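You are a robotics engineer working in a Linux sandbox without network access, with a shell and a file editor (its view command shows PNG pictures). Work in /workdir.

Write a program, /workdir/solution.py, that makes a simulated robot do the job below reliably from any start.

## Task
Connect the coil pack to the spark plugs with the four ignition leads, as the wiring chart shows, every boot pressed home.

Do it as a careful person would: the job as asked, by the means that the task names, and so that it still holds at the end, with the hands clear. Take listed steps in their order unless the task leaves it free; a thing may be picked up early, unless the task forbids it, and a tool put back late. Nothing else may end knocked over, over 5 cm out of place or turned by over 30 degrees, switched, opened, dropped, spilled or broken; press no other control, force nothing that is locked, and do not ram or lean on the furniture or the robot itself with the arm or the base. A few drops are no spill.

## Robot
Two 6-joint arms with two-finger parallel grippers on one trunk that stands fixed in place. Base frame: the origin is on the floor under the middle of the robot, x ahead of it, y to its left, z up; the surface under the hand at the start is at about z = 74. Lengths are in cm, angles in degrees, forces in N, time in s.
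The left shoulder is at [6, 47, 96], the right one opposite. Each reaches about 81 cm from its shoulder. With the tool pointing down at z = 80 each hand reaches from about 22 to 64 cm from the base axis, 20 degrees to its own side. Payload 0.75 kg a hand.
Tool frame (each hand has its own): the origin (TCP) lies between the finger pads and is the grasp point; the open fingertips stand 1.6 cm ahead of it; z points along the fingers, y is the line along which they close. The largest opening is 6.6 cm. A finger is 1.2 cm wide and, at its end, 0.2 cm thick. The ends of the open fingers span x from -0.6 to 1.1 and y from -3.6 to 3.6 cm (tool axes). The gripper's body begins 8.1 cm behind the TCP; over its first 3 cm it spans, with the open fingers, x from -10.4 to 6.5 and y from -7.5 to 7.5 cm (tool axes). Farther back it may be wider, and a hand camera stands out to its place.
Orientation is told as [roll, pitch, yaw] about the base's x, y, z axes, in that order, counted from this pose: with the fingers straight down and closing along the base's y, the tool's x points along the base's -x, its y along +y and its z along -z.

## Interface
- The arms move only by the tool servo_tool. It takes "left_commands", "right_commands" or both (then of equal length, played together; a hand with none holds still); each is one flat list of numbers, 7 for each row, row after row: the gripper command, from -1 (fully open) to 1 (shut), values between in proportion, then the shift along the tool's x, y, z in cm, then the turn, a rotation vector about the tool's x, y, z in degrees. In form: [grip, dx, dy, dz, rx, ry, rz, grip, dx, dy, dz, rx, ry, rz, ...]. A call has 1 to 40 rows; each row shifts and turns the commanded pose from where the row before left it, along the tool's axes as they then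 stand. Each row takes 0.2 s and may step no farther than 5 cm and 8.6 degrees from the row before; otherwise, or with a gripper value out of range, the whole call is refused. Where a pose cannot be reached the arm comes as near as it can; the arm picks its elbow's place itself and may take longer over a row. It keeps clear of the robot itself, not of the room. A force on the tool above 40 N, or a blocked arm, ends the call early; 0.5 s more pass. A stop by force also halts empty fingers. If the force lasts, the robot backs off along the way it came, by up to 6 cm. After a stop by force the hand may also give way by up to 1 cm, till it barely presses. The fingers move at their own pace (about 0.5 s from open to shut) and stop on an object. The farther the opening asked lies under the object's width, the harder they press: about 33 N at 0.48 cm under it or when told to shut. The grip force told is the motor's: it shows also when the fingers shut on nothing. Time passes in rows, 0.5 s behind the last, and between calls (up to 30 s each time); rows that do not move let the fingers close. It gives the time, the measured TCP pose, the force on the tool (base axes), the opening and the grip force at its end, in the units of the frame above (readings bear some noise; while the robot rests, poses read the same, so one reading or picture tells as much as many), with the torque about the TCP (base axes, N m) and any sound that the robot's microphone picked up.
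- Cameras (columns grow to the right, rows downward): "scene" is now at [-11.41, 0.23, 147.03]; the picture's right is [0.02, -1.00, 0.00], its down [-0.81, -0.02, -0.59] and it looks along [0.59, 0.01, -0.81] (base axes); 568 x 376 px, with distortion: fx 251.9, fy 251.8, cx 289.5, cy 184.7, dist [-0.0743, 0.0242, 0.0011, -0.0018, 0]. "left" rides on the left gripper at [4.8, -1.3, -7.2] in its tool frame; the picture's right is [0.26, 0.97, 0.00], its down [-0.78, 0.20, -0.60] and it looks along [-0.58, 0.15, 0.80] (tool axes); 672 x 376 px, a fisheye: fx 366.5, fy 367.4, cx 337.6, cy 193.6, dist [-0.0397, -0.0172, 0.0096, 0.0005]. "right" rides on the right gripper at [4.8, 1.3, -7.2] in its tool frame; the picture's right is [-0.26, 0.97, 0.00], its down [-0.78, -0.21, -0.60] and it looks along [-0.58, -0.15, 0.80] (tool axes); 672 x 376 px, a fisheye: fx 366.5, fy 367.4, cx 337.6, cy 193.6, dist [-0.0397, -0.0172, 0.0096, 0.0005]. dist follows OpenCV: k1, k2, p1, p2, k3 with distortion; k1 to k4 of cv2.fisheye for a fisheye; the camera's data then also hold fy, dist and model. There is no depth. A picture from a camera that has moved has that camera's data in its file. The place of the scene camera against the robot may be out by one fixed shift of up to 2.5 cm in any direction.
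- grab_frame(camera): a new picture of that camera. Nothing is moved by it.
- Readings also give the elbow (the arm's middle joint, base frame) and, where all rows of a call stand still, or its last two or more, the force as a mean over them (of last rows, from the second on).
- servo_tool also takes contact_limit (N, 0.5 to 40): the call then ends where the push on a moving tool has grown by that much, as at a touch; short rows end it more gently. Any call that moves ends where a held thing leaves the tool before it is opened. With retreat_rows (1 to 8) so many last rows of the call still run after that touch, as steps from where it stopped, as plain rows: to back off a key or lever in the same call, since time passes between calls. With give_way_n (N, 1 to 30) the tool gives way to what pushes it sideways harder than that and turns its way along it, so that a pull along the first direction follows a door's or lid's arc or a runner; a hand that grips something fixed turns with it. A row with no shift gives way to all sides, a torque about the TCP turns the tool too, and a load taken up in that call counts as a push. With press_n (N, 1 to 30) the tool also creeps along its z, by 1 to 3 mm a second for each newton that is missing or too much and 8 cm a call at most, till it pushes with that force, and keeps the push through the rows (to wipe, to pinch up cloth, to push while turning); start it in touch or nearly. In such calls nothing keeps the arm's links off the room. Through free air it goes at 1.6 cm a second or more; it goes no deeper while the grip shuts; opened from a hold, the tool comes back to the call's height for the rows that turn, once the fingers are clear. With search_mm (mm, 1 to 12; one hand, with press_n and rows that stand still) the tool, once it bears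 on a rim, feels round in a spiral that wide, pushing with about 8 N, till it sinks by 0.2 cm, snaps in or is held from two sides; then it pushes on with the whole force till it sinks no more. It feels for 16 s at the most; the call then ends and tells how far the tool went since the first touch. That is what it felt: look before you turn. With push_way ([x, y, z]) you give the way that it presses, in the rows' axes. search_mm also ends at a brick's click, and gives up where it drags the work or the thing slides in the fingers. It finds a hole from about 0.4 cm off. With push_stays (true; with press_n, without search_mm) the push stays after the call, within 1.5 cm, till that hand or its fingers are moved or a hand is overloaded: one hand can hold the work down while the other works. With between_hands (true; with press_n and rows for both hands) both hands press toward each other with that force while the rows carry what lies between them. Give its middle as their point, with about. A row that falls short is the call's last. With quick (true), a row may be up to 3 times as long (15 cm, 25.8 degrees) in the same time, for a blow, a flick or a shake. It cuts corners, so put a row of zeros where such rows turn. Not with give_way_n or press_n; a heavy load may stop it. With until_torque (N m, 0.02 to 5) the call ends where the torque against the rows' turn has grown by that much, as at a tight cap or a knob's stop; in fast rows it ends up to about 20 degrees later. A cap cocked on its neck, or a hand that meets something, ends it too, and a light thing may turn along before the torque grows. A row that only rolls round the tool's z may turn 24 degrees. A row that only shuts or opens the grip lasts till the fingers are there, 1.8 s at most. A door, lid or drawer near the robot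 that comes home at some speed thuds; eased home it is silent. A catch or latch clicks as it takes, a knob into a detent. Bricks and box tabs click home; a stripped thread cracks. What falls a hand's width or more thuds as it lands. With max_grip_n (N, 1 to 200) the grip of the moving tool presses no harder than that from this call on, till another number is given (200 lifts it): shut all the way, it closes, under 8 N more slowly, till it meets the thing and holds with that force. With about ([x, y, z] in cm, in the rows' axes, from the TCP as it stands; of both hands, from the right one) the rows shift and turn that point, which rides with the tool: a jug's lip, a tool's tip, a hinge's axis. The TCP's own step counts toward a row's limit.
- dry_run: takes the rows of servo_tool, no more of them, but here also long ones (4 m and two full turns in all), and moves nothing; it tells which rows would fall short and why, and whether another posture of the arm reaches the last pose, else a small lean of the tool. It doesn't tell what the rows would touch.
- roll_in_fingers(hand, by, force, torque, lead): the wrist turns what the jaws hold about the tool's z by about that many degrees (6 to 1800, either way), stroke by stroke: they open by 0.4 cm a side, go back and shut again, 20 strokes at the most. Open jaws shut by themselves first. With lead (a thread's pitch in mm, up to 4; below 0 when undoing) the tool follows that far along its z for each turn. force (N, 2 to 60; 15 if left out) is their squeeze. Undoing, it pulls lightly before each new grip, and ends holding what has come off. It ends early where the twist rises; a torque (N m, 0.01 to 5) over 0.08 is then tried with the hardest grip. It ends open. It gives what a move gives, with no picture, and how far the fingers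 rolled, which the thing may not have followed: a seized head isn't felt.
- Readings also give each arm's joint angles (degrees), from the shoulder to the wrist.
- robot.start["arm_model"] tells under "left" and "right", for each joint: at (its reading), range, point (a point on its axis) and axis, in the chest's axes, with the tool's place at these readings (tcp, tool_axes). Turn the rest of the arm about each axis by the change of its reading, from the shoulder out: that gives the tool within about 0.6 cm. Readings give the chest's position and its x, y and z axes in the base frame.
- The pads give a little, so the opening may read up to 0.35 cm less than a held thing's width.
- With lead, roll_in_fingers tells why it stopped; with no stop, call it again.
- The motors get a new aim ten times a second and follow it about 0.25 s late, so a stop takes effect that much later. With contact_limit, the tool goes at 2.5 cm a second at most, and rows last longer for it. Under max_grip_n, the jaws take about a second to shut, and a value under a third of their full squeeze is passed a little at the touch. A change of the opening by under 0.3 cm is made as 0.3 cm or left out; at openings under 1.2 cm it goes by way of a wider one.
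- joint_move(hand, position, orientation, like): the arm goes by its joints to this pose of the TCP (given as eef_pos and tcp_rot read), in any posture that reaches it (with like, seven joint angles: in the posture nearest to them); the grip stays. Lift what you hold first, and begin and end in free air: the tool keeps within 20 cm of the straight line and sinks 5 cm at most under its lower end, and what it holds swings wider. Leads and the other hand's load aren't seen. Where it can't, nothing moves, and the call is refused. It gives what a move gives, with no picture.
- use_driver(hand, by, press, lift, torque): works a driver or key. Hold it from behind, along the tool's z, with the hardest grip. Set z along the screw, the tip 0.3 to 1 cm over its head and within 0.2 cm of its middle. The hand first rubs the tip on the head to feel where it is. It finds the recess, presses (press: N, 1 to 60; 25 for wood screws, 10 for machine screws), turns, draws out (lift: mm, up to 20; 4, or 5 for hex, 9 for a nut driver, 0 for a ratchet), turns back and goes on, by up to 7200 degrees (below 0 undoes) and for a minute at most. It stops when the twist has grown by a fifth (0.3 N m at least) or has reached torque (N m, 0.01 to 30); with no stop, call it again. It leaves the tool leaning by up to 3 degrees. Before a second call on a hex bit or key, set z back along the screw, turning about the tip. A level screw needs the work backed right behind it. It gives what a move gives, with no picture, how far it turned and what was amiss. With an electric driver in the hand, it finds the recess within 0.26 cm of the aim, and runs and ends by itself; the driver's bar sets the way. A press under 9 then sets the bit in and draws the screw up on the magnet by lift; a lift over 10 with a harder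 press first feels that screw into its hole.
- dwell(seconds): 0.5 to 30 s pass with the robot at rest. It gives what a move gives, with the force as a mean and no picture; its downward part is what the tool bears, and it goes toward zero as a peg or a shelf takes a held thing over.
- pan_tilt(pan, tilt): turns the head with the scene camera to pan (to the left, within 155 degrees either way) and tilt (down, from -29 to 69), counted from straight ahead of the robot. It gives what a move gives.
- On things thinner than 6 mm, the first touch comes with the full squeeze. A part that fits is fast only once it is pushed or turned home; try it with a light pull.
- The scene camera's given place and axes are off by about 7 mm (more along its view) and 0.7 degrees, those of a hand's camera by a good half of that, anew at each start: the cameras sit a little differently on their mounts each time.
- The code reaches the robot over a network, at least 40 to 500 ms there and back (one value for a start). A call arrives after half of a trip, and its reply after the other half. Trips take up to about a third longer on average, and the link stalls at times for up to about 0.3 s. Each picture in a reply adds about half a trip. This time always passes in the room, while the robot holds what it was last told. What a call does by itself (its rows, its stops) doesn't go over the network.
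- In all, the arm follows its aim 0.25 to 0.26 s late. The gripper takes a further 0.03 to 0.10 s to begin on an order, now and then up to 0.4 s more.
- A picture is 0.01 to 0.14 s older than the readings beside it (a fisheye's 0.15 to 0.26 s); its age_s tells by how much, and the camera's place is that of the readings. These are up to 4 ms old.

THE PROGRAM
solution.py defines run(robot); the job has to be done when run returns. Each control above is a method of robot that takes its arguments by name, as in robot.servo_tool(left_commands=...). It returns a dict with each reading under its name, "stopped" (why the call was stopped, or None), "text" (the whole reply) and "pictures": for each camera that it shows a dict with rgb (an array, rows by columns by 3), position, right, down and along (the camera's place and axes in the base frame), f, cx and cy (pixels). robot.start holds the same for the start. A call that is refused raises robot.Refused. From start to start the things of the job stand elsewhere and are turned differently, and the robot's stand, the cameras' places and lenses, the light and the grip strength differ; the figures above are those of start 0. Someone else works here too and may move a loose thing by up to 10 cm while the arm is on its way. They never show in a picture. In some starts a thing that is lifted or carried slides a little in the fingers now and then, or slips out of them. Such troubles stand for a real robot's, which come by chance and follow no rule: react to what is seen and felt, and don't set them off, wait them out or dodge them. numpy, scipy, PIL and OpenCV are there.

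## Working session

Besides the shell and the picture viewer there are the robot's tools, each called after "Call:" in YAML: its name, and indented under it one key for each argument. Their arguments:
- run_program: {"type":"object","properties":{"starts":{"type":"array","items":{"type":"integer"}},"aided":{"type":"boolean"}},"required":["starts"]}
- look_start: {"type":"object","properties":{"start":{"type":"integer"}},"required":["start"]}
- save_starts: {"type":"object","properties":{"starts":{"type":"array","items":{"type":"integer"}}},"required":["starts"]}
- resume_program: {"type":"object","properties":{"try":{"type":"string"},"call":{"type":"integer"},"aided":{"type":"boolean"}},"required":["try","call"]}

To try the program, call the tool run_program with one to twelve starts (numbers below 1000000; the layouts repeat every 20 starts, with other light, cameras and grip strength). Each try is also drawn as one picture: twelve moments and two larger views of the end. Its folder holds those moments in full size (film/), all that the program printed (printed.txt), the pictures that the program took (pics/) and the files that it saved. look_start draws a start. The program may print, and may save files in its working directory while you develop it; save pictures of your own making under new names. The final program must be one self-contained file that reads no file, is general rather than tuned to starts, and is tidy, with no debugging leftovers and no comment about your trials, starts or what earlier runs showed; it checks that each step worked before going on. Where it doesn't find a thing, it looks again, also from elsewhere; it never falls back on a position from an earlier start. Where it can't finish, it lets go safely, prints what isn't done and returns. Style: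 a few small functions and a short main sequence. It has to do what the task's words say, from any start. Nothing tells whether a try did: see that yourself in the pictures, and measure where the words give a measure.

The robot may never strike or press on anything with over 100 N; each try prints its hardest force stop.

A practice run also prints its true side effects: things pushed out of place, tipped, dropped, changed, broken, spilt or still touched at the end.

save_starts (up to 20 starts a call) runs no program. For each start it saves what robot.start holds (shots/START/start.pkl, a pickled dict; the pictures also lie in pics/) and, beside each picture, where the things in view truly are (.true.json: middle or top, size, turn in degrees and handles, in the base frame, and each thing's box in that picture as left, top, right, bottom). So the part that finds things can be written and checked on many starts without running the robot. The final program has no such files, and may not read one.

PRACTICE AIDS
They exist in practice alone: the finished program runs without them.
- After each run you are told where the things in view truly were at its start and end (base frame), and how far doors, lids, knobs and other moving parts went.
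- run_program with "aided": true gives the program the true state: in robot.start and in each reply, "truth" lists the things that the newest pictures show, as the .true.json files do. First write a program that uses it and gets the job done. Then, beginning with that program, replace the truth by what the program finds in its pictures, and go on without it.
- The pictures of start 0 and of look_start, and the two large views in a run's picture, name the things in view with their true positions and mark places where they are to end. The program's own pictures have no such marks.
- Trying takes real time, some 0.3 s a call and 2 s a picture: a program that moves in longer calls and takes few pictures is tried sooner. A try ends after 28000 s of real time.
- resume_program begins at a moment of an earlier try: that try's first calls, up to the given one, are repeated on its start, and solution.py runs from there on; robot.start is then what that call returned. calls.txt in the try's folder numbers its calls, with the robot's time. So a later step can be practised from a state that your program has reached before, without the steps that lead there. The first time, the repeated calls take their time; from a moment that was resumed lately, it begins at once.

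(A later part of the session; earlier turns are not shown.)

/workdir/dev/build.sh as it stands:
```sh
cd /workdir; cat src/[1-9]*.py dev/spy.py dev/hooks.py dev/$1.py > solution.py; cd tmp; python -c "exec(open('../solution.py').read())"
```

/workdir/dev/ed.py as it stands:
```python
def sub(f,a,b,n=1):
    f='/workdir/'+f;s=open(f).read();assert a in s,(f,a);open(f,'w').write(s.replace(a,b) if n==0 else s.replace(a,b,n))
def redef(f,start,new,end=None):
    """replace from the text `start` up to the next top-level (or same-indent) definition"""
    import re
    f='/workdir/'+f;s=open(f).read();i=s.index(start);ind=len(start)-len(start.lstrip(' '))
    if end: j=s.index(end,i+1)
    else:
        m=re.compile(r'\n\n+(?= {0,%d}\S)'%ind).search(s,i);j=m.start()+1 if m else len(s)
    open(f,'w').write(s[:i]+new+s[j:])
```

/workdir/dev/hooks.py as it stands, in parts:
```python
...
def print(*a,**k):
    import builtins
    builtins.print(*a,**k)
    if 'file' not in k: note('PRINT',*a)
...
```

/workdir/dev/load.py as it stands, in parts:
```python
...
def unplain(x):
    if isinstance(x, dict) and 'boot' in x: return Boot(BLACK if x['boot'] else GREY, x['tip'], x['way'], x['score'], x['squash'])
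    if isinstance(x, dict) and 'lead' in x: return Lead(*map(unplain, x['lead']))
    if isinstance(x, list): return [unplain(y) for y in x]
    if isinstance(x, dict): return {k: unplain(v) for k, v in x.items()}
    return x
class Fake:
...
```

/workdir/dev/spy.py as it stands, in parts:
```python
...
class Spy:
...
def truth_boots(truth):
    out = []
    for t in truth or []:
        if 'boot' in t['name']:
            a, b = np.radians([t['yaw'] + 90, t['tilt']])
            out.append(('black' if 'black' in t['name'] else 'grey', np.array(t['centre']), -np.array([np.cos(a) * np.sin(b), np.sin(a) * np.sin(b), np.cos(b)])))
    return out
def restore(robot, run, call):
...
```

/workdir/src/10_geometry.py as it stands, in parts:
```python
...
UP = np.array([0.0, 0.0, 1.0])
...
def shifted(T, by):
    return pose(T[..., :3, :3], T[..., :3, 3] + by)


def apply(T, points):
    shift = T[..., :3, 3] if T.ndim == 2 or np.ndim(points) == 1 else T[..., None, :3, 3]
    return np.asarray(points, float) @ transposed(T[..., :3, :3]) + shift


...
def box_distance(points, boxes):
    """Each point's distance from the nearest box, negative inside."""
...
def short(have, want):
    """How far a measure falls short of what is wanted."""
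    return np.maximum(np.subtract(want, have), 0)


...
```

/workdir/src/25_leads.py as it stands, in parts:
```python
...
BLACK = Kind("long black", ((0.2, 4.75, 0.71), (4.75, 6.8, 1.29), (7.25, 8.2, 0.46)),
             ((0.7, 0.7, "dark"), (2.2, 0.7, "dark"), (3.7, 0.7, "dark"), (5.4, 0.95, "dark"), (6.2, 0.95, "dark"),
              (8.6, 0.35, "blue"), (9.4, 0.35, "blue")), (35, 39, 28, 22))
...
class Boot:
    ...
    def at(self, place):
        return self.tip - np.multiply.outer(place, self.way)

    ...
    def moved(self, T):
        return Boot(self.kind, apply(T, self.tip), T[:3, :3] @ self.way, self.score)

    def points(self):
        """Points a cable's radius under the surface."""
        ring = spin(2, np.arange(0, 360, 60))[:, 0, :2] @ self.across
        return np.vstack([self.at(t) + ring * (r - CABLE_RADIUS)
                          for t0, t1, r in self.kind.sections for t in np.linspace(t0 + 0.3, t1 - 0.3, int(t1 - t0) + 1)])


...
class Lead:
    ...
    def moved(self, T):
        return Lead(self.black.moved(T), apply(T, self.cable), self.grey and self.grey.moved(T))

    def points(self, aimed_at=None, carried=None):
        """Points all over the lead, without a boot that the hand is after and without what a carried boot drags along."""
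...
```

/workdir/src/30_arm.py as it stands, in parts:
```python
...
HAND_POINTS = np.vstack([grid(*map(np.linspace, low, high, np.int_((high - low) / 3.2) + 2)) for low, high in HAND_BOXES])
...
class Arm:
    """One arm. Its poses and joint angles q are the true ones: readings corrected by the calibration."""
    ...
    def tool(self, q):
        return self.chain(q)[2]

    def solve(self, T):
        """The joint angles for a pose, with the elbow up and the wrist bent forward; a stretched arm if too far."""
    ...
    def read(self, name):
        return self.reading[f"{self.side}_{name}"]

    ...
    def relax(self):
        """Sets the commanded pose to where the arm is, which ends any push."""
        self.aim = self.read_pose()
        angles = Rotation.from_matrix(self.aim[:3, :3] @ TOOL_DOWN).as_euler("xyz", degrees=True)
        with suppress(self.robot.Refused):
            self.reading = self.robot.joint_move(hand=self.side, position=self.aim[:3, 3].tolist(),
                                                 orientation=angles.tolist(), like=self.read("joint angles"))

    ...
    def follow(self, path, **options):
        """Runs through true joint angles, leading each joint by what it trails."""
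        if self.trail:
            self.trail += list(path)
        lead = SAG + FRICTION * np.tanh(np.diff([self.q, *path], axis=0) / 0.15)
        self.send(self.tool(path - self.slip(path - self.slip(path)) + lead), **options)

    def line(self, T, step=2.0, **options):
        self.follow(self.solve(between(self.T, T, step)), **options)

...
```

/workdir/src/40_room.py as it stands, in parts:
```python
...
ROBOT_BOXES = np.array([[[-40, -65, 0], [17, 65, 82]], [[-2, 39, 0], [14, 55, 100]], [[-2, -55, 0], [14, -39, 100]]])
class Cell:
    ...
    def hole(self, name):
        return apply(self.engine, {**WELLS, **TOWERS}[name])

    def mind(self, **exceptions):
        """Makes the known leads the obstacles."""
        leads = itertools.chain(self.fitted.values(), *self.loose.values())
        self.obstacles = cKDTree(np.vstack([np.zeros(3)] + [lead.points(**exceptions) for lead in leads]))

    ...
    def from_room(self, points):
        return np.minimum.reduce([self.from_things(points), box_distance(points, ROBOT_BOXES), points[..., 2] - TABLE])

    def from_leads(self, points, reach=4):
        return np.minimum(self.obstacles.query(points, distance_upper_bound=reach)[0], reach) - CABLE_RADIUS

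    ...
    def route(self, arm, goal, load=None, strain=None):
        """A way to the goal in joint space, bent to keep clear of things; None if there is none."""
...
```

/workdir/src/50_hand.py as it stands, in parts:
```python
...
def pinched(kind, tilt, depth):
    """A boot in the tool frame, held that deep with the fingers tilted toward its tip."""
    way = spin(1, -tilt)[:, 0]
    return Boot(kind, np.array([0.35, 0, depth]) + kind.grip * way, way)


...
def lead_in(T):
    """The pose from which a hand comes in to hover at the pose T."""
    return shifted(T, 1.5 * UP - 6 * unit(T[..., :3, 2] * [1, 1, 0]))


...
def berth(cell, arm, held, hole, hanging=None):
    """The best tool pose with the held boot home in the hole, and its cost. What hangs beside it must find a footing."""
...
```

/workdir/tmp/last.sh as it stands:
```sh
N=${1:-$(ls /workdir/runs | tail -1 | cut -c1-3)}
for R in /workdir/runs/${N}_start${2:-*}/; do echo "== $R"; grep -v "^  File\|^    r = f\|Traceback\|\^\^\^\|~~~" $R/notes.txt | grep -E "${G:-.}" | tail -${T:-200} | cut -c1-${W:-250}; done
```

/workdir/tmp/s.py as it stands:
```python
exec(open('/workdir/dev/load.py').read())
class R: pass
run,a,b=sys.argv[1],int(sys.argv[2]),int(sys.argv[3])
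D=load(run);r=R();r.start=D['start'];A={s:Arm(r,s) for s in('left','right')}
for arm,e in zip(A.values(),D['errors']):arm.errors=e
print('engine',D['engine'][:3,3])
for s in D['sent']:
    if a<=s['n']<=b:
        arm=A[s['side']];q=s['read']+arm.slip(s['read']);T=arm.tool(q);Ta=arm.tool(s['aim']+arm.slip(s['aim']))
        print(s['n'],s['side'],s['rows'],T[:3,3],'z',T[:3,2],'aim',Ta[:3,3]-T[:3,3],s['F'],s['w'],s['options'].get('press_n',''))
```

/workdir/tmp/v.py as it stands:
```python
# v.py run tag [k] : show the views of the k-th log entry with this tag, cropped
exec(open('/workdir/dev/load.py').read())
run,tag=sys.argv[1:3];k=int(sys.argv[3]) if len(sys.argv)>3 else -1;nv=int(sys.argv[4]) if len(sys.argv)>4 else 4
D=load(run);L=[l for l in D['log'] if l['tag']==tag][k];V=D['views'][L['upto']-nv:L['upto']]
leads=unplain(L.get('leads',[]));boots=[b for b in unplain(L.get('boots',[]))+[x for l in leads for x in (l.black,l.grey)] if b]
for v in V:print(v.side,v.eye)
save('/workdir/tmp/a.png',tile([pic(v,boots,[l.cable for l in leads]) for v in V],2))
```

View /workdir/tmp/a.png

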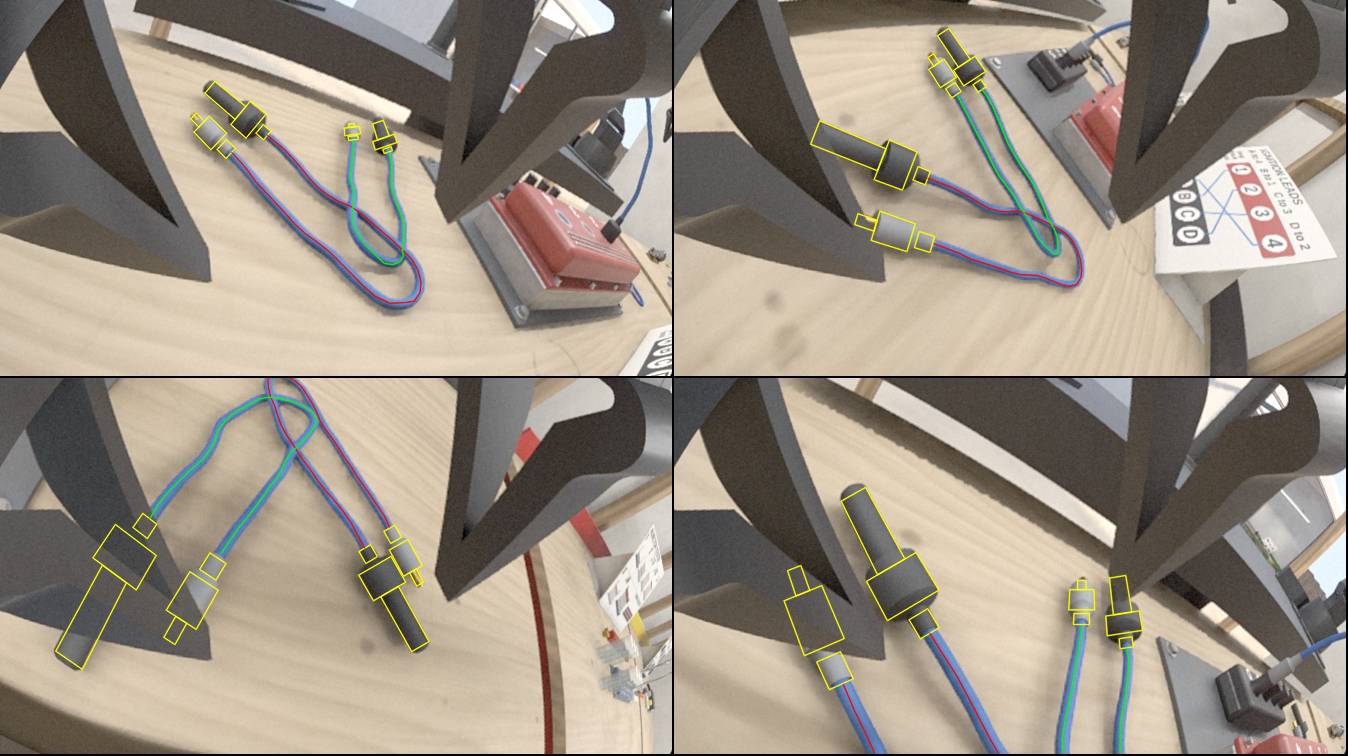

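```bash
cd /workdir; W=190 G='STEP|PRINT|survey|plan|again|took|inspected|call|END|CAP|route|carried|measured|pressed' sh tmp/last.sh 028 19 | sed "s/; the commanded.*//" | sed -n 22,62p; python tmp/v.py 028_start19 inspect 2 6
```

```text
#163 t321 c39  measured 23 [-0.99 -0.19  1.07] [-0.18 -0.02  0.18] 0.63 at [0.22 1.1  2.  ] [ 0.02  0.24 -0.97] true [-0.16  0.7   2.1 ] [-0.21 -0.11 -0.97]
#172 t335 c40  measured 26 [ 0.02  0.02 -0.09] [ 0.01  0.   -0.01] 0.59 at [-0.14 -0.45  0.6 ] [-0.01 -0.02 -1.  ] true [-0.1  -0.    0.74] [-0.03 -0.02 -1.  ]
#185 t356 c40    call servo_tool {'press_n': 13, 'give_way_n': 1} {'heard': 'snap'} 
#186 t361 c40  pressed  grey 13 [ 0.13  0.23 -1.43] [ 0.02  0.03 -1.  ] [-0.1, -1.4, 17.1] true [ 0.07  0.33 -1.36] [-0. -0. -1.]
#206 t407 c47 STEP 3 C ['2', 'D']
#225 t440 c62  survey 37 [black [ 33.1 -22.6  75.2] [-0.82 -0.58 -0.01] s0.94 ->  grey [ 38.7 -24.6  74.9] [-0.82 -0.57  0.  ] s0.62 n37 top75] False
#225 t440 c62  survey 37 [black [ 18.4 -26.   75.3] [-0.99 -0.14 -0.01] s0.79 ->  grey [ 22.3 -30.2  74.8] [-0.99 -0.13  0.  ] s0.56 n37 top75] False
#225 t440 c62  plan right 20.5 head -168 pitch 66 q[36. 47. 78. 10. 76. -5.] [0.93 0.   0.37] 1.2
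#225 t440 c62  plan right 0.5 head -172 pitch 51 q[ 37.  37. 109.  19.  70.  17.] [0.78 0.   0.63] 0.7
#228 t452 c62  again 38 [-0.18  0.03 -0.23] [-0.    0.    0.01] 0.91
#235 t460 c62  took [-0.22  0.02  0.1 ] w 1.58 33.3
#236 t463 c62   route right 34 clear [3.62 7.03 3.65] ease 23 strain 0.0 top 92 roll -0.0 0.6
#238 t472 c62  carried head 111 pitch 40 q[ 38.  46.  64.  54.  65. -94.] [-0.13 -0.45  1.55] w 1.58
#246 t488 c65  measured 41 [ 1.16 -0.08 -2.36] [ 0.2  -0.01 -0.42] 0.60 at [ 0.95 -2.74  2.19] [ 0.15 -0.44 -0.89] true [ 1.44 -2.14  2.21] [ 0.26 -0.39 -0.88]
#255 t508 c67  measured 44 [-0.06  0.03 -0.1 ] [ 0.  0. -0.] 0.53 at [-0.28 -0.44  0.39] [-0.   -0.04 -1.  ] true [-0.05 -0.21  0.1 ] [ 0.03 -0.04 -1.  ]
#267 t541 c68    call servo_tool {'press_n': 25, 'give_way_n': 1} {'stopped': 'stopped in row 22 (right hand): the force on the tool passed its limit at 41 N (the readings are from after the
#269 t547 c68    call servo_tool {'press_n': 28, 'give_way_n': 1} {'stopped': 'stopped in row 22 (right hand): the force on the tool passed its limit at 41 N (the readings are from after the
#271 t553 c68    call servo_tool {'press_n': 30, 'give_way_n': 1} {'heard': 'snap'} 
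#272 t558 c68  pressed black 30 [ 0.52 -1.84 -4.2 ] [ 0.09 -0.29 -0.95] [6.2, 7.3, 8.2] true [ 0.08  0.39 -4.5 ] [ 0.01 -0.02 -1.  ]
#307 t634 c81  inspected 3 54 [black [42.9  1.1 77. ] [ 0.    0.01 -1.  ] s0.57 ->  grey [ 42.9 -13.6  79.7] [-0.48 -0.78 -0.4 ] s0.60 n37 top91]
#307 t634 c81 STEP 3 C ['2', '3', 'D']
#307 t634 c81  plan left inf 
#307 t634 c82  plan right inf 
#307 t634 c82 PRINT Setback: no boot can be taken
#350 t730 c99  inspected 3 67 [black [43.   1.1 77. ] [ 0.01  0.   -1.  ] s0.62 ->  grey [ 42.9 -13.5  79.9] [-0.48 -0.79 -0.39] s0.83 n37 top91]
#350 t730 c99 STEP 3 C ['2', '3', 'D']
#350 t730 c100  plan left inf 
#350 t730 c100  plan right inf 
#350 t730 c100 PRINT Setback: no boot can be taken
#384 t802 c113  inspected 3 77 [black [42.9  1.1 77. ] [ 0.    0.01 -1.  ] s0.62 -> None n37 top91]
#384 t802 c113 STEP 3 C ['2', '3', 'D']
#384 t802 c113 PRINT Setback: the short grey boot is not in sight
#429 t913 c134  inspected 3 90 [black [42.9  1.1 77. ] [ 0.01  0.   -1.  ] s0.64 ->  grey [ 42.9 -13.5  79.9] [-0.49 -0.78 -0.39] s0.50 n37 top91]
#429 t913 c134 STEP 3 C ['2', '3', 'D']
#429 t913 c134  plan left inf 
#429 t913 c134  plan right inf 
#429 t913 c134 PRINT Setback: no boot can be taken
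#463 t984 c149  inspected 3 100 [black [43.   1.1 77. ] [ 0.01  0.01 -1.  ] s0.65 ->  grey [ 42.9 -13.5  79.9] [-0.48 -0.79 -0.39] s0.75 n37 top91]
#463 t984 c149 STEP 3 C ['2', '3', 'D']
#463 t984 c149  plan left inf 
#463 t984 c149  plan right inf 
right [ 40.61 -11.59 116.14]
right [ 49.31 -18.18  89.59]
left [50.29 17.31 94.17]
right [ 54.23 -14.67  94.21]
right [ 48.19 -21.56  93.06]
right [41.04 -5.5  96.83]
```

View /workdir/tmp/a.png

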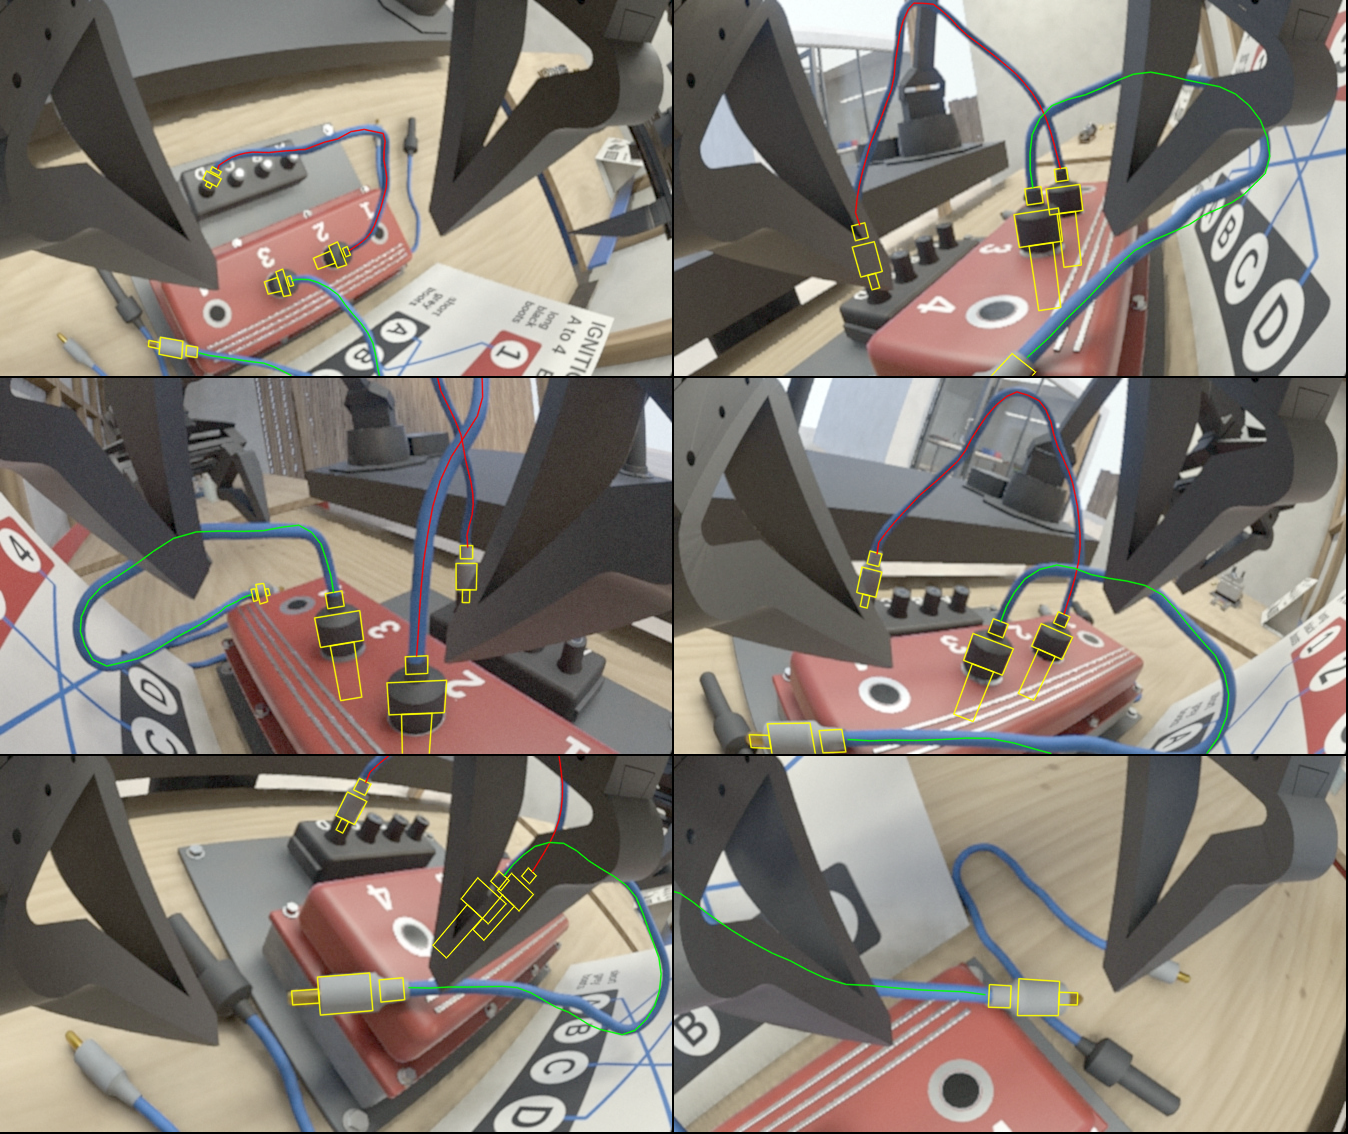

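```bash
cd /workdir; cat > dev/lift.py <<'E'
RUN,CALL,NAME,SIDE='028_start19',235,'3',1
PICS=[]
def snap(cell,tag=''):
    r=cell.robot.grab_frame(camera='scene');p=r['pictures']['scene']['rgb'];PICS.append(p)
    print(tag,[(b[0],b[1].round(1).tolist()) for b in truth_boots(r.get('truth')) if b[1][1]<-5])
def sheet(x0,x1,y0,y1,cols=4,z=2):
    ims=[cv2.resize(p[y0:y1,x0:x1],None,fx=z,fy=z,interpolation=cv2.INTER_CUBIC) for p in PICS]
    while len(ims)%cols: ims.append(ims[0]*0)
    cv2.imwrite('sheet.png',np.vstack([np.hstack(ims[i:i+cols]) for i in range(0,len(ims),cols)])[...,::-1])
def run(robot):
    D=pickle.load(open(f'/workdir/runs/{RUN}/log.pkl','rb'))
    robot=Spy(robot);cell=restore(robot,RUN,max(k for k in D['states'] if k<=CALL));robot.n=CALL;arm=cell.arms[SIDE];arm.opening=0;arm.relax();hole=cell.hole(NAME)
    leads=unplain([l for l in D['log'] if l['tag']=='survey' and l['n']<=CALL][-1]['leads'])
    lead=min(leads,key=lambda l:norm(l.black.middle-arm.T[:3,3]));leads.remove(lead);cell.loose[arm]=leads;cell.mind()
    load=lead.moved(inv(arm.T));held=pinched(BLACK,39,0.7)
    snap(cell,'start')
    for k in range(3):
        arm.line(shifted(arm.T,5*UP),step=1.5);snap(cell,f'up {arm.T[:3,3]}')
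    T,cost=berth(cell,arm,held,hole,load.grey.tip);T=shifted(T,(held.kind.depth+2.5)*UP)
    path=cell.route(arm,arm.solve(lead_in(T)),load=load.points()[::2])
    for part in np.array_split(path,8):
        arm.follow(part);snap(cell,f'{arm.T[:3,3]} {arm.T[:3,:3]@held.way}')
    sheet(250,450,110,270)
E
sh dev/build.sh lift
```

```text
(no output)
```

Call:
resume_program:
  try: "028_start19"
  call: 235
  aided: true

```text
start 19: the program ran to its end; ended at 481 s after 24 calls; force stops 0; side effects: ht plug is still touched; picture: runs/033_start19/film.png
truly, at the start (base frame, cm): blue ignition lead middle [33.6, 38.1, 74.5]; long black boot middle [21.7, 44.0, 75.3], turned -112.0 degrees; short grey boot middle [21.7, 38.8, 74.8], turned -111.0 degrees; blue ignition lead middle [40.4, 26.8, 74.5]; long black boot middle [30.0, 34.7, 75.3], turned -125.0 degrees; short grey boot middle [28.8, 29.6, 74.8], turned -125.0 degrees; blue ignition lead middle [49.6, -16.6, 74.6]; long black boot middle [36.3, -20.2, 75.3], turned -54.0 degrees; short grey boot middle [40.6, -23.0, 74.8], turned -54.0 degrees; blue ignition lead middle [35.7, -26.7, 74.6]; long black boot middle [22.1, -25.2, 75.3], turned -81.0 degrees; short grey boot middle [24.7, -29.6, 74.8], turned -81.0 degrees; wiring chart middle [62.1, 7.9, 87.3], turned -89.0 degrees
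truly, at the end (base frame, cm): blue ignition lead middle [36.4, 4.9, 92.1]; long black boot middle [43.0, 8.5, 80.2], turned -68.0 degrees; short grey boot middle [30.5, -0.4, 80.8], turned -64.0 degrees; blue ignition lead middle [40.9, 27.0, 74.6]; long black boot middle [31.5, 36.1, 75.3], turned -130.0 degrees; short grey boot middle [28.9, 29.7, 74.8], turned -122.0 degrees; blue ignition lead middle [50.6, -16.2, 74.6]; long black boot middle [36.9, -15.3, 75.3], turned -70.0 degrees; short grey boot middle [40.5, -22.0, 74.9], turned -60.0 degrees; blue ignition lead middle [45.3, 1.0, 88.0]; long black boot middle [45.3, -5.3, 88.5], turned 33.0 degrees; short grey boot middle [42.0, -11.6, 80.6], turned 25.0 degrees; wiring chart middle [62.1, 7.9, 87.3], turned -89.0 degrees
start [('black', [36.3, -20.2, 75.3]), ('grey', [40.6, -23.0, 74.9]), ('black', [22.0, -25.2, 75.3]), ('grey', [24.7, -29.6, 74.9])]
up [ 24.77 -25.18  80.51] [('black', [36.3, -20.2, 75.3]), ('grey', [40.4, -22.7, 74.9]), ('black', [21.8, -25.4, 80.2]), ('grey', [24.4, -29.9, 74.9])]
up [ 24.7  -25.27  85.26] [('black', [36.3, -20.2, 75.3]), ('grey', [40.4, -22.7, 74.9]), ('black', [22.1, -25.5, 86.0]), ('grey', [23.1, -30.5, 74.9])]
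up [ 24.59 -25.37  90.09] [('black', [36.3, -20.2, 75.3]), ('grey', [40.4, -22.7, 74.9]), ('black', [22.0, -25.5, 90.9]), ('grey', [21.8, -31.3, 75.0])]
[ 25.41 -24.04  89.64] [-0.98 -0.2   0.  ] [('black', [36.3, -20.2, 75.3]), ('grey', [40.4, -22.7, 74.9]), ('black', [22.8, -24.5, 90.3]), ('grey', [22.0, -31.3, 75.0])]
[ 27.91 -20.55  89.21] [-0.93 -0.34 -0.12] [('black', [36.3, -20.2, 75.3]), ('grey', [40.6, -22.2, 74.9]), ('black', [25.5, -21.5, 89.4]), ('grey', [20.4, -23.1, 75.0])]
[ 31.19 -16.77  89.08] [-0.84 -0.43 -0.32] [('black', [36.9, -15.3, 75.3]), ('grey', [40.5, -22.0, 74.9]), ('black', [29.0, -18.2, 88.6]), ('grey', [28.9, -18.6, 75.0])]
[ 35.01 -12.76  89.45] [-0.67 -0.43 -0.6 ] [('black', [36.9, -15.3, 75.3]), ('grey', [40.5, -22.0, 74.9]), ('black', [33.4, -14.3, 87.9]), ('grey', [37.7, -14.4, 77.7])]
[38.77 -9.52 89.82] [-0.46 -0.33 -0.83] [('black', [36.9, -15.3, 75.3]), ('grey', [40.5, -22.0, 74.9]), ('black', [37.8, -10.7, 87.4]), ('grey', [41.5, -11.5, 80.3])]
[41.85 -7.   90.67] [-0.23 -0.18 -0.96] [('black', [36.9, -15.3, 75.3]), ('grey', [40.5, -22.0, 74.9]), ('black', [41.6, -7.7, 87.8]), ('grey', [41.7, -11.6, 80.5])]
[44.23 -5.43 91.19] [-0.06 -0.06 -1.  ] [('black', [36.9, -15.3, 75.3]), ('grey', [40.5, -22.0, 74.9]), ('black', [44.5, -5.7, 88.1]), ('grey', [42.0, -11.6, 80.6])]
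[44.81 -5.11 91.55] [-0.01 -0.02 -1.  ] [('black', [36.9, -15.3, 75.3]), ('grey', [40.5, -22.0, 74.9]), ('black', [45.2, -5.3, 88.5]), ('grey', [42.0, -11.6, 80.6])]
```

View /workdir/runs/033_start19/sheet.png

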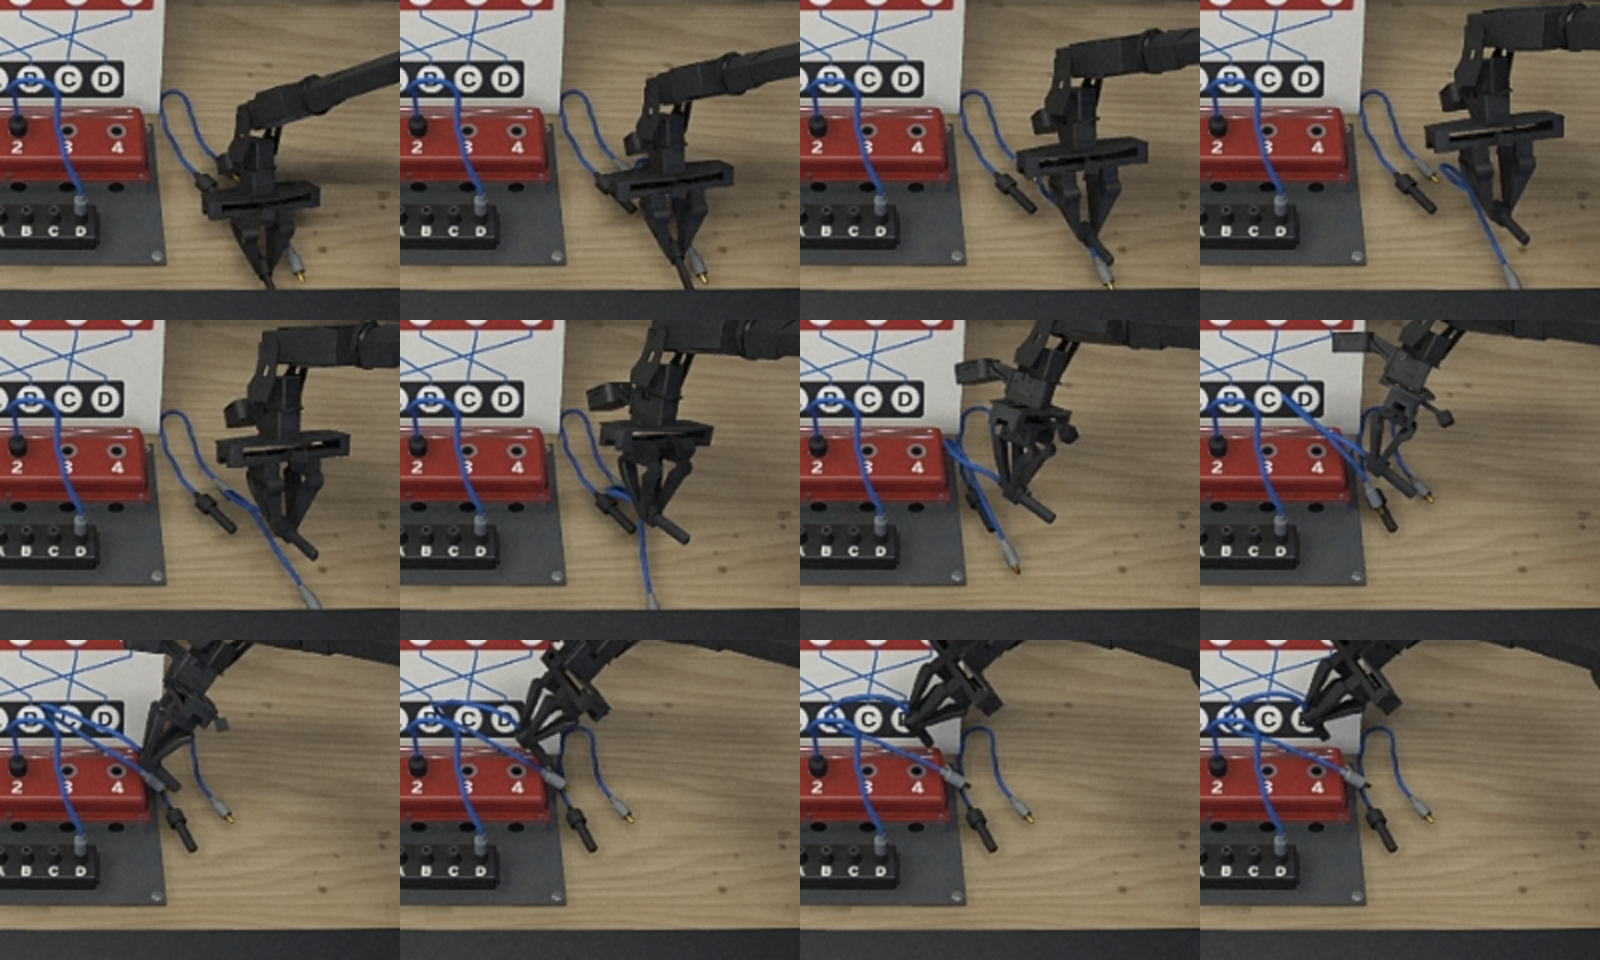

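```bash
cd /workdir; python - <<'E'
exec(open('dev/ed.py').read())
sub('dev/lift.py',"""    for k in range(3):
        arm.line(shifted(arm.T,5*UP),step=1.5);snap(cell,f'up {arm.T[:3,3]}')""","""    for k in (18,5,5):
        arm.line(shifted(arm.T,k*UP),step=1.5);snap(cell,f'up {arm.T[:3,3]}')
    def strain(T):
        way,neck=T[...,:3,:3]@held.way,apply(T,held.at(BLACK.length))
        tail=neck[...,None,:]-UP*np.multiply.outer(6+20*norm(way[...,:2],axis=-1),[.5,.75,1])[...,None]
        return (short(np.minimum(cell.from_room(tail),cell.from_leads(tail)),3)**2).sum(-1)""")
sub('dev/lift.py',"load=load.points()[::2])","load=load.points()[::2],strain=strain);print(strain(arm.tool(path)).round())")
sub('dev/lift.py',"sheet(250,450,110,270)","sheet(250,450,90,270)")
E
sh dev/build.sh lift
```

```text
(no output)
```

Call:
resume_program:
  try: "028_start19"
  call: 235
  aided: true

```text
start 19: the program ran to its end; ended at 484 s after 24 calls; force stops 0; side effects: ht plug is still touched; picture: runs/034_start19/film.png
truly, at the start (base frame, cm): blue ignition lead middle [33.6, 38.1, 74.5]; long black boot middle [21.7, 44.0, 75.3], turned -112.0 degrees; short grey boot middle [21.7, 38.8, 74.8], turned -111.0 degrees; blue ignition lead middle [40.4, 26.8, 74.5]; long black boot middle [30.0, 34.7, 75.3], turned -125.0 degrees; short grey boot middle [28.8, 29.6, 74.8], turned -125.0 degrees; blue ignition lead middle [49.6, -16.6, 74.6]; long black boot middle [36.3, -20.2, 75.3], turned -54.0 degrees; short grey boot middle [40.6, -23.0, 74.8], turned -54.0 degrees; blue ignition lead middle [35.7, -26.7, 74.6]; long black boot middle [22.1, -25.2, 75.3], turned -81.0 degrees; short grey boot middle [24.7, -29.6, 74.8], turned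 -81.0 degrees; wiring chart middle [62.1, 7.9, 87.3], turned -89.0 degrees
truly, at the end (base frame, cm): blue ignition lead middle [36.4, 4.9, 92.1]; long black boot middle [43.0, 8.5, 80.2], turned -68.0 degrees; short grey boot middle [30.5, -0.4, 80.8], turned -64.0 degrees; blue ignition lead middle [40.9, 27.0, 74.6]; long black boot middle [31.5, 36.1, 75.3], turned -130.0 degrees; short grey boot middle [28.9, 29.7, 74.8], turned -122.0 degrees; blue ignition lead middle [49.5, -16.6, 74.6]; long black boot middle [36.3, -20.2, 75.3], turned -54.0 degrees; short grey boot middle [40.4, -22.7, 74.9], turned -56.0 degrees; blue ignition lead middle [50.2, 0.4, 98.1]; long black boot middle [45.1, -4.5, 88.2], turned 26.0 degrees; short grey boot middle [49.4, -0.6, 85.4], turned 27.0 degrees; wiring chart middle [62.1, 7.9, 87.3], turned -89.0 degrees
start [('black', [36.3, -20.2, 75.3]), ('black', [22.0, -25.2, 75.3]), ('grey', [24.7, -29.6, 74.9])]
up [ 24.78 -25.14  93.36] [('black', [36.3, -20.2, 75.3]), ('grey', [40.4, -22.7, 74.9]), ('black', [21.9, -25.3, 93.0]), ('grey', [27.5, -30.0, 75.6])]
up [ 24.7  -25.24  98.05] [('black', [36.3, -20.2, 75.3]), ('grey', [40.4, -22.7, 74.9]), ('black', [21.8, -25.4, 97.8]), ('grey', [28.8, -30.4, 78.3])]
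up [ 24.65 -25.31 102.79] [('black', [36.3, -20.2, 75.3]), ('grey', [40.4, -22.7, 74.9]), ('black', [21.8, -25.5, 102.5]), ('grey', [29.6, -30.5, 82.4])]
[0. 0. 0. 0. 0. 0. 0. 0. 0. 0. 0. 0. 0. 0. 0. 0. 0. 0. 0. 0. 0. 0. 0. 0. 0. 0. 0. 0. 0. 0. 0. 0. 0. 0. 0. 0.]
[ 24.76 -25.19 103.17] [-0.98 -0.21  0.03] [('black', [36.3, -20.2, 75.3]), ('grey', [40.4, -22.7, 74.9]), ('black', [21.9, -25.6, 102.9]), ('grey', [30.3, -29.5, 82.0])]
[ 26.14 -24.15 103.23] [-0.93 -0.36 -0.04] [('black', [36.3, -20.2, 75.3]), ('grey', [40.4, -22.7, 74.9]), ('black', [23.4, -24.9, 102.8]), ('grey', [32.5, -26.4, 81.8])]
[ 29.48 -22.31 102.47] [-0.81 -0.52 -0.29] [('black', [36.3, -20.2, 75.3]), ('grey', [40.4, -22.7, 74.9]), ('black', [27.2, -23.4, 101.1]), ('grey', [36.4, -21.4, 83.0])]
[ 34.48 -18.88  99.85] [-0.55 -0.53 -0.64] [('black', [36.3, -20.2, 75.3]), ('grey', [40.4, -22.7, 74.9]), ('black', [32.9, -19.9, 97.4]), ('grey', [41.6, -14.9, 84.3])]
[ 38.99 -14.84  96.9 ] [-0.3  -0.41 -0.86] [('black', [36.3, -20.2, 75.3]), ('grey', [40.4, -22.7, 74.9]), ('black', [38.2, -15.4, 93.8]), ('grey', [44.6, -8.8, 84.8])]
[ 42.45 -10.27  94.33] [-0.11 -0.23 -0.97] [('black', [36.3, -20.2, 75.3]), ('grey', [40.4, -22.7, 74.9]), ('black', [42.2, -10.2, 90.9])]
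[44.64 -6.54 92.15] [-0.02 -0.08 -1.  ] [('black', [36.3, -20.2, 75.3]), ('grey', [40.4, -22.7, 74.9]), ('black', [44.7, -5.9, 88.7])]
[45.06 -5.29 91.6 ] [-0.01 -0.02 -1.  ] [('black', [36.3, -20.2, 75.3]), ('grey', [40.4, -22.7, 74.9])]
```

View /workdir/runs/034_start19/sheet.png

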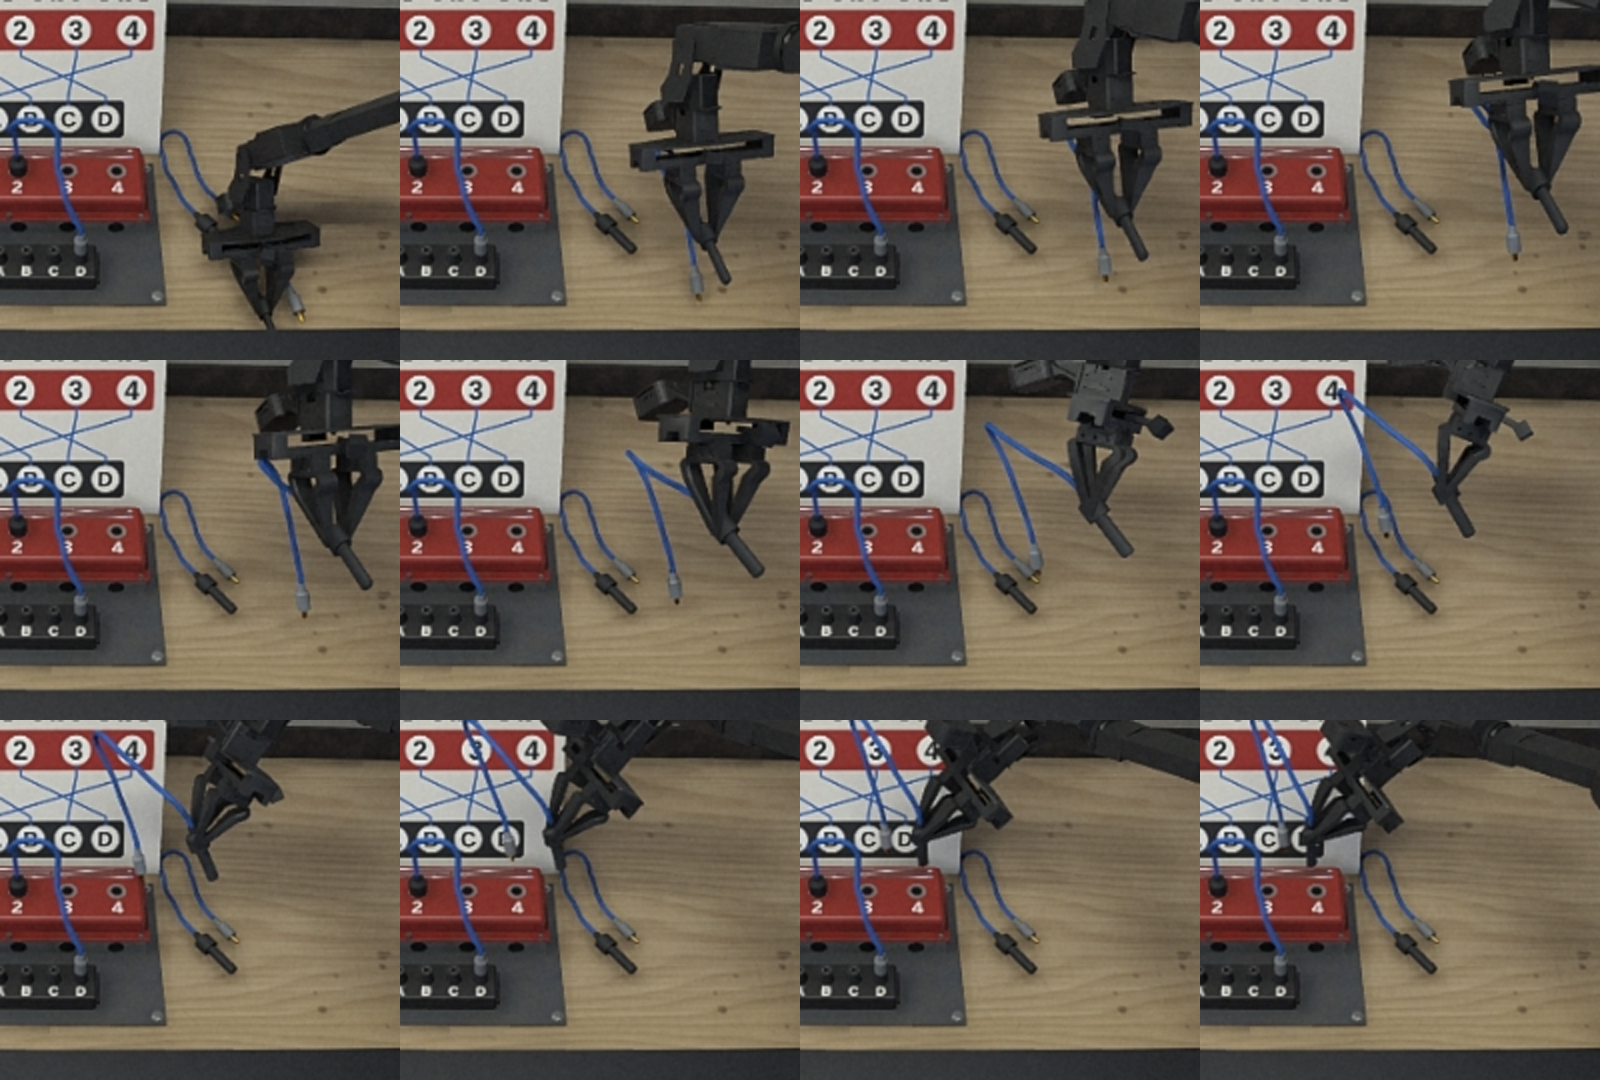

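```bash
cd /workdir; grep -h "stopped in" runs/028_*/notes.txt | grep -v "press_n\|PRINT" | cut -c1-130; grep -l "stopped in row 1 " runs/028_*/notes.txt; grep -B6 -A3 "^#554" runs/028_start5/notes.txt | cut -c1-200; python tmp/s.py 028_start5 548 560
```

```text
#395 t764 c85    call servo_tool {'contact_limit': 24} {'stopped': "stopped in row 2 (left hand): the force on the tool changed by
#310 t663 c74    call servo_tool {} {'stopped': 'stopped in row 23 (right hand): the held thing left the tool; the commanded pose 
#432 t890 c113    call servo_tool {'contact_limit': 24} {'stopped': "stopped in row 3 (left hand): the force on the tool changed b
#462 t984 c116    call servo_tool {'contact_limit': 24} {'stopped': "stopped in row 4 (left hand): the force on the tool changed b
#722 t1472 c196    call servo_tool {'contact_limit': 24} {'stopped': "stopped in row 2 (right hand): the force on the tool changed
#348 t686 c81    call servo_tool {'contact_limit': 24} {'stopped': "stopped in row 2 (right hand): the force on the tool changed b
#554 t1132 c159    call servo_tool {} {'stopped': 'stopped in row 1 (right hand): the force on the tool passed its limit at 47 N (
#710 t1454 c207    call servo_tool {'contact_limit': 24} {'stopped': "stopped in row 2 (right hand): the force on the tool changed
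#300 t595 c78    call servo_tool {} {'stopped': 'stopped in row 1 (right hand): the force on the tool passed its limit at 44 N (th
runs/028_start5/notes.txt
runs/028_start6/notes.txt
#519 t1045 c141  in_hole black 83 [ 0.01  0.01 -4.71] [ 0.01  0.01 -1.  ] 0.43
#519 t1045 c143  in_hole  grey 83 [ 0.01  0.02 -1.34] [ 0.01  0.   -1.  ] 0.54
#521 t1065 c143 STEP 4 A ['1', '2', '3', 'B', 'C', 'D']
#540 t1106 c159  survey 89 [black [ 36.7 -22.1  75.2] [-0.99 -0.14 -0.01] s1.05 ->  grey [ 40.2 -26.6  74.8] [-0.99 -0.12 -0.01] s0.83 n37 top75] False
#540 t1106 c159  plan right 1.6 head 176 pitch 68 q[29. 49. 75. 12. 75. 15.] [0.93 0.   0.37] 0.7
#543 t1122 c159  again 90 [-0.   -0.08 -0.04] [-0.    0.   -0.01] 0.82
#554 t1132 c159    call servo_tool {} {'stopped': 'stopped in row 1 (right hand): the force on the tool passed its limit at 47 N (the readings are from after the stop); the commanded pose is now the m
#555 t1133 c159 PRINT Setback: the right arm was stopped (stopped in row 1 (right hand): the force on the tool passed its limit at 47 N (the readings are from after the stop); the commanded pose is no
#576 t1168 c163  in_hole black 95 [ 0.03 -0.   -4.71] [ 0.01  0.   -1.  ] 0.52
#576 t1168 c164  in_hole  grey 95 [ 0.   -0.02 -1.35] [-0.02 -0.01 -1.  ] 0.44
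engine [53.34  0.36 74.  ]
548 right 1 [ 43.3  -21.51  75.87] z [-0.38  0.01 -0.92] aim [0.74 1.39 0.35] [-8.1, -8.2, 16.4] 4.12 
549 right 1 [ 43.3  -21.47  75.87] z [-0.38  0.02 -0.92] aim [0.86 1.6  0.32] [-4.8, -6.7, 18.7] 4.19 
550 right 1 [ 43.3  -21.48  75.87] z [-0.38  0.02 -0.92] aim [0.95 1.84 0.26] [-8.7, -9.2, 21.1] 4.19 
551 right 1 [ 43.28 -21.43  75.85] z [-0.38  0.02 -0.92] aim [1.11 2.02 0.24] [-5.1, -9.0, 23.3] 4.24 
552 right 1 [ 43.28 -21.43  75.85] z [-0.38  0.02 -0.92] aim [1.19 2.18 0.2 ] [-8.7, -10.3, 25.8] 4.24 
553 right 1 [ 43.34 -21.37  75.9 ] z [-0.38  0.02 -0.93] aim [1.2  2.29 0.12] [-9.2, -12.3, 25.1] 4.26 
559 right 2 [ 43.41 -20.71  75.98] z [-0.36  0.03 -0.93] aim [ 0.12 -0.53 -0.08] [0.6, 2.9, 8.1] 4.66 
560 right 6 [ 45.49 -21.28  82.1 ] z [-0.38  0.02 -0.92] aim [0.89 0.39 2.19] [-1.1, -0.2, -5.0] 4.75 
```

```bash
cd /workdir; grep -H "meet the robot" runs/02[58]_*/notes.txt | sed 's/{.*left hand/ left/;s/{.*right hand/ right/' | cut -c1-220; cat > tmp/body.py <<'E'
exec(open('/workdir/dev/load.py').read())
import glob
for run in sorted(glob.glob('/workdir/runs/028*')):
    run=run.split('/')[-1]
    D=pickle.load(open(f'/workdir/runs/{run}/log.pkl','rb'))
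    r=Fake();r.start=D['start'];A={s:Arm(r,s) for s in('left','right')};out=[]
    for s in D['sent']:
        P=apply(A[s['side']].tool(s['aim']),HAND_POINTS);d=box_distance(P,ROBOT_BOXES)
        if d.min()<2.3: out.append((s['n'],round(float(d.min()),1),P[d.argmin()].round().tolist()))
    print(run,out[:3],min(out,key=lambda o:o[1]) if out else '',len(out))
E
OMP_NUM_THREADS=1 python tmp/body.py; python tmp/s.py 028_start0 225 230;python tmp/s.py 028_start0 307 311
```

```text
runs/028_start0/notes.txt:#230 t438 c53    call servo_tool  left out of reach, approached as far as the arm can: row 1 (row 1: the arm would meet the robot's body; short by 1.5 cm and 1.0 degrees)"]
runs/028_start0/notes.txt:#311 t612 c71    call servo_tool  left out of reach, approached as far as the arm can: row 1 (row 1: the arm would meet the robot's body; short by 0.4 cm and 1.0 degrees)"]
runs/028_start0/notes.txt:#316 t619 c71    call servo_tool  left out of reach, approached as far as the arm can: row 1 (row 1: the arm would meet the robot's body; short by 1.0 cm and 2.0 degrees)"]
runs/028_start11/notes.txt:#760 t1593 c211    call servo_tool  right out of reach, approached as far as the arm can: row 19 (row 19: the arm would meet the robot's body; short by 0.2 cm and 0.0 degrees)"]
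runs/028_start11/notes.txt:#762 t1595 c211    call servo_tool  right out of reach, approached as far as the arm can: row 3 (row 3: the arm would meet the robot's body; short by 0.0 cm and 0.0 degrees)"]
runs/028_start15/notes.txt:#619 t1262 c182    call servo_tool  right out of reach, approached as far as the arm can: row 9 (row 9: the arm would meet the robot's body; short by 0.1 cm and 0.0 degrees)"]
runs/028_start6/notes.txt:#539 t1071 c141    call servo_tool  left out of reach, approached as far as the arm can: row 8 (row 8: the arm would meet the robot's body; short by 0.2 cm and 0.0 degrees)"]
028_start0 [(220, 0.9, [18.0, 6.0, 83.0]), (221, 0.9, [18.0, 6.0, 83.0]), (229, 0.6, [17.0, 6.0, 82.0])] (302, -0.2, [14.0, 10.0, 82.0]) 9
028_start11 []  0
028_start13 []  0
028_start14 []  0
028_start15 []  0
028_start17 []  0
028_start18 []  0
028_start19 []  0
028_start4 []  0
028_start5 []  0
028_start6 []  0
028_start9 []  0
engine [43.4   0.24 74.  ]
226 right 16 [ 29.4  -12.01  89.74] z [ 0.17  0.34 -0.92] aim [0.21 0.56 0.97] [-3.5, -6.7, -1.0] 6.6 
227 right 1 [ 29.41 -12.    89.75] z [ 0.17  0.34 -0.92] aim [0.2  0.55 0.96] [-2.4, -6.3, -0.8] 6.6 
229 left 2 [30.93 -3.38 83.52] z [ 0.69 -0.71 -0.13] aim [-1.13 -0.96  0.44] [-1.0, 10.3, 9.0] 1.53 
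engine [43.4   0.24 74.  ]
308 right 18 [ 23.18 -13.67  88.58] z [ 0.65  0.16 -0.74] aim [-0.12  0.28  0.61] [1.6, 5.4, -0.8] 6.6 
309 right 1 [ 23.18 -13.69  88.59] z [ 0.65  0.16 -0.74] aim [-0.12  0.3   0.6 ] [1.8, 3.0, -0.7] 6.6 
```

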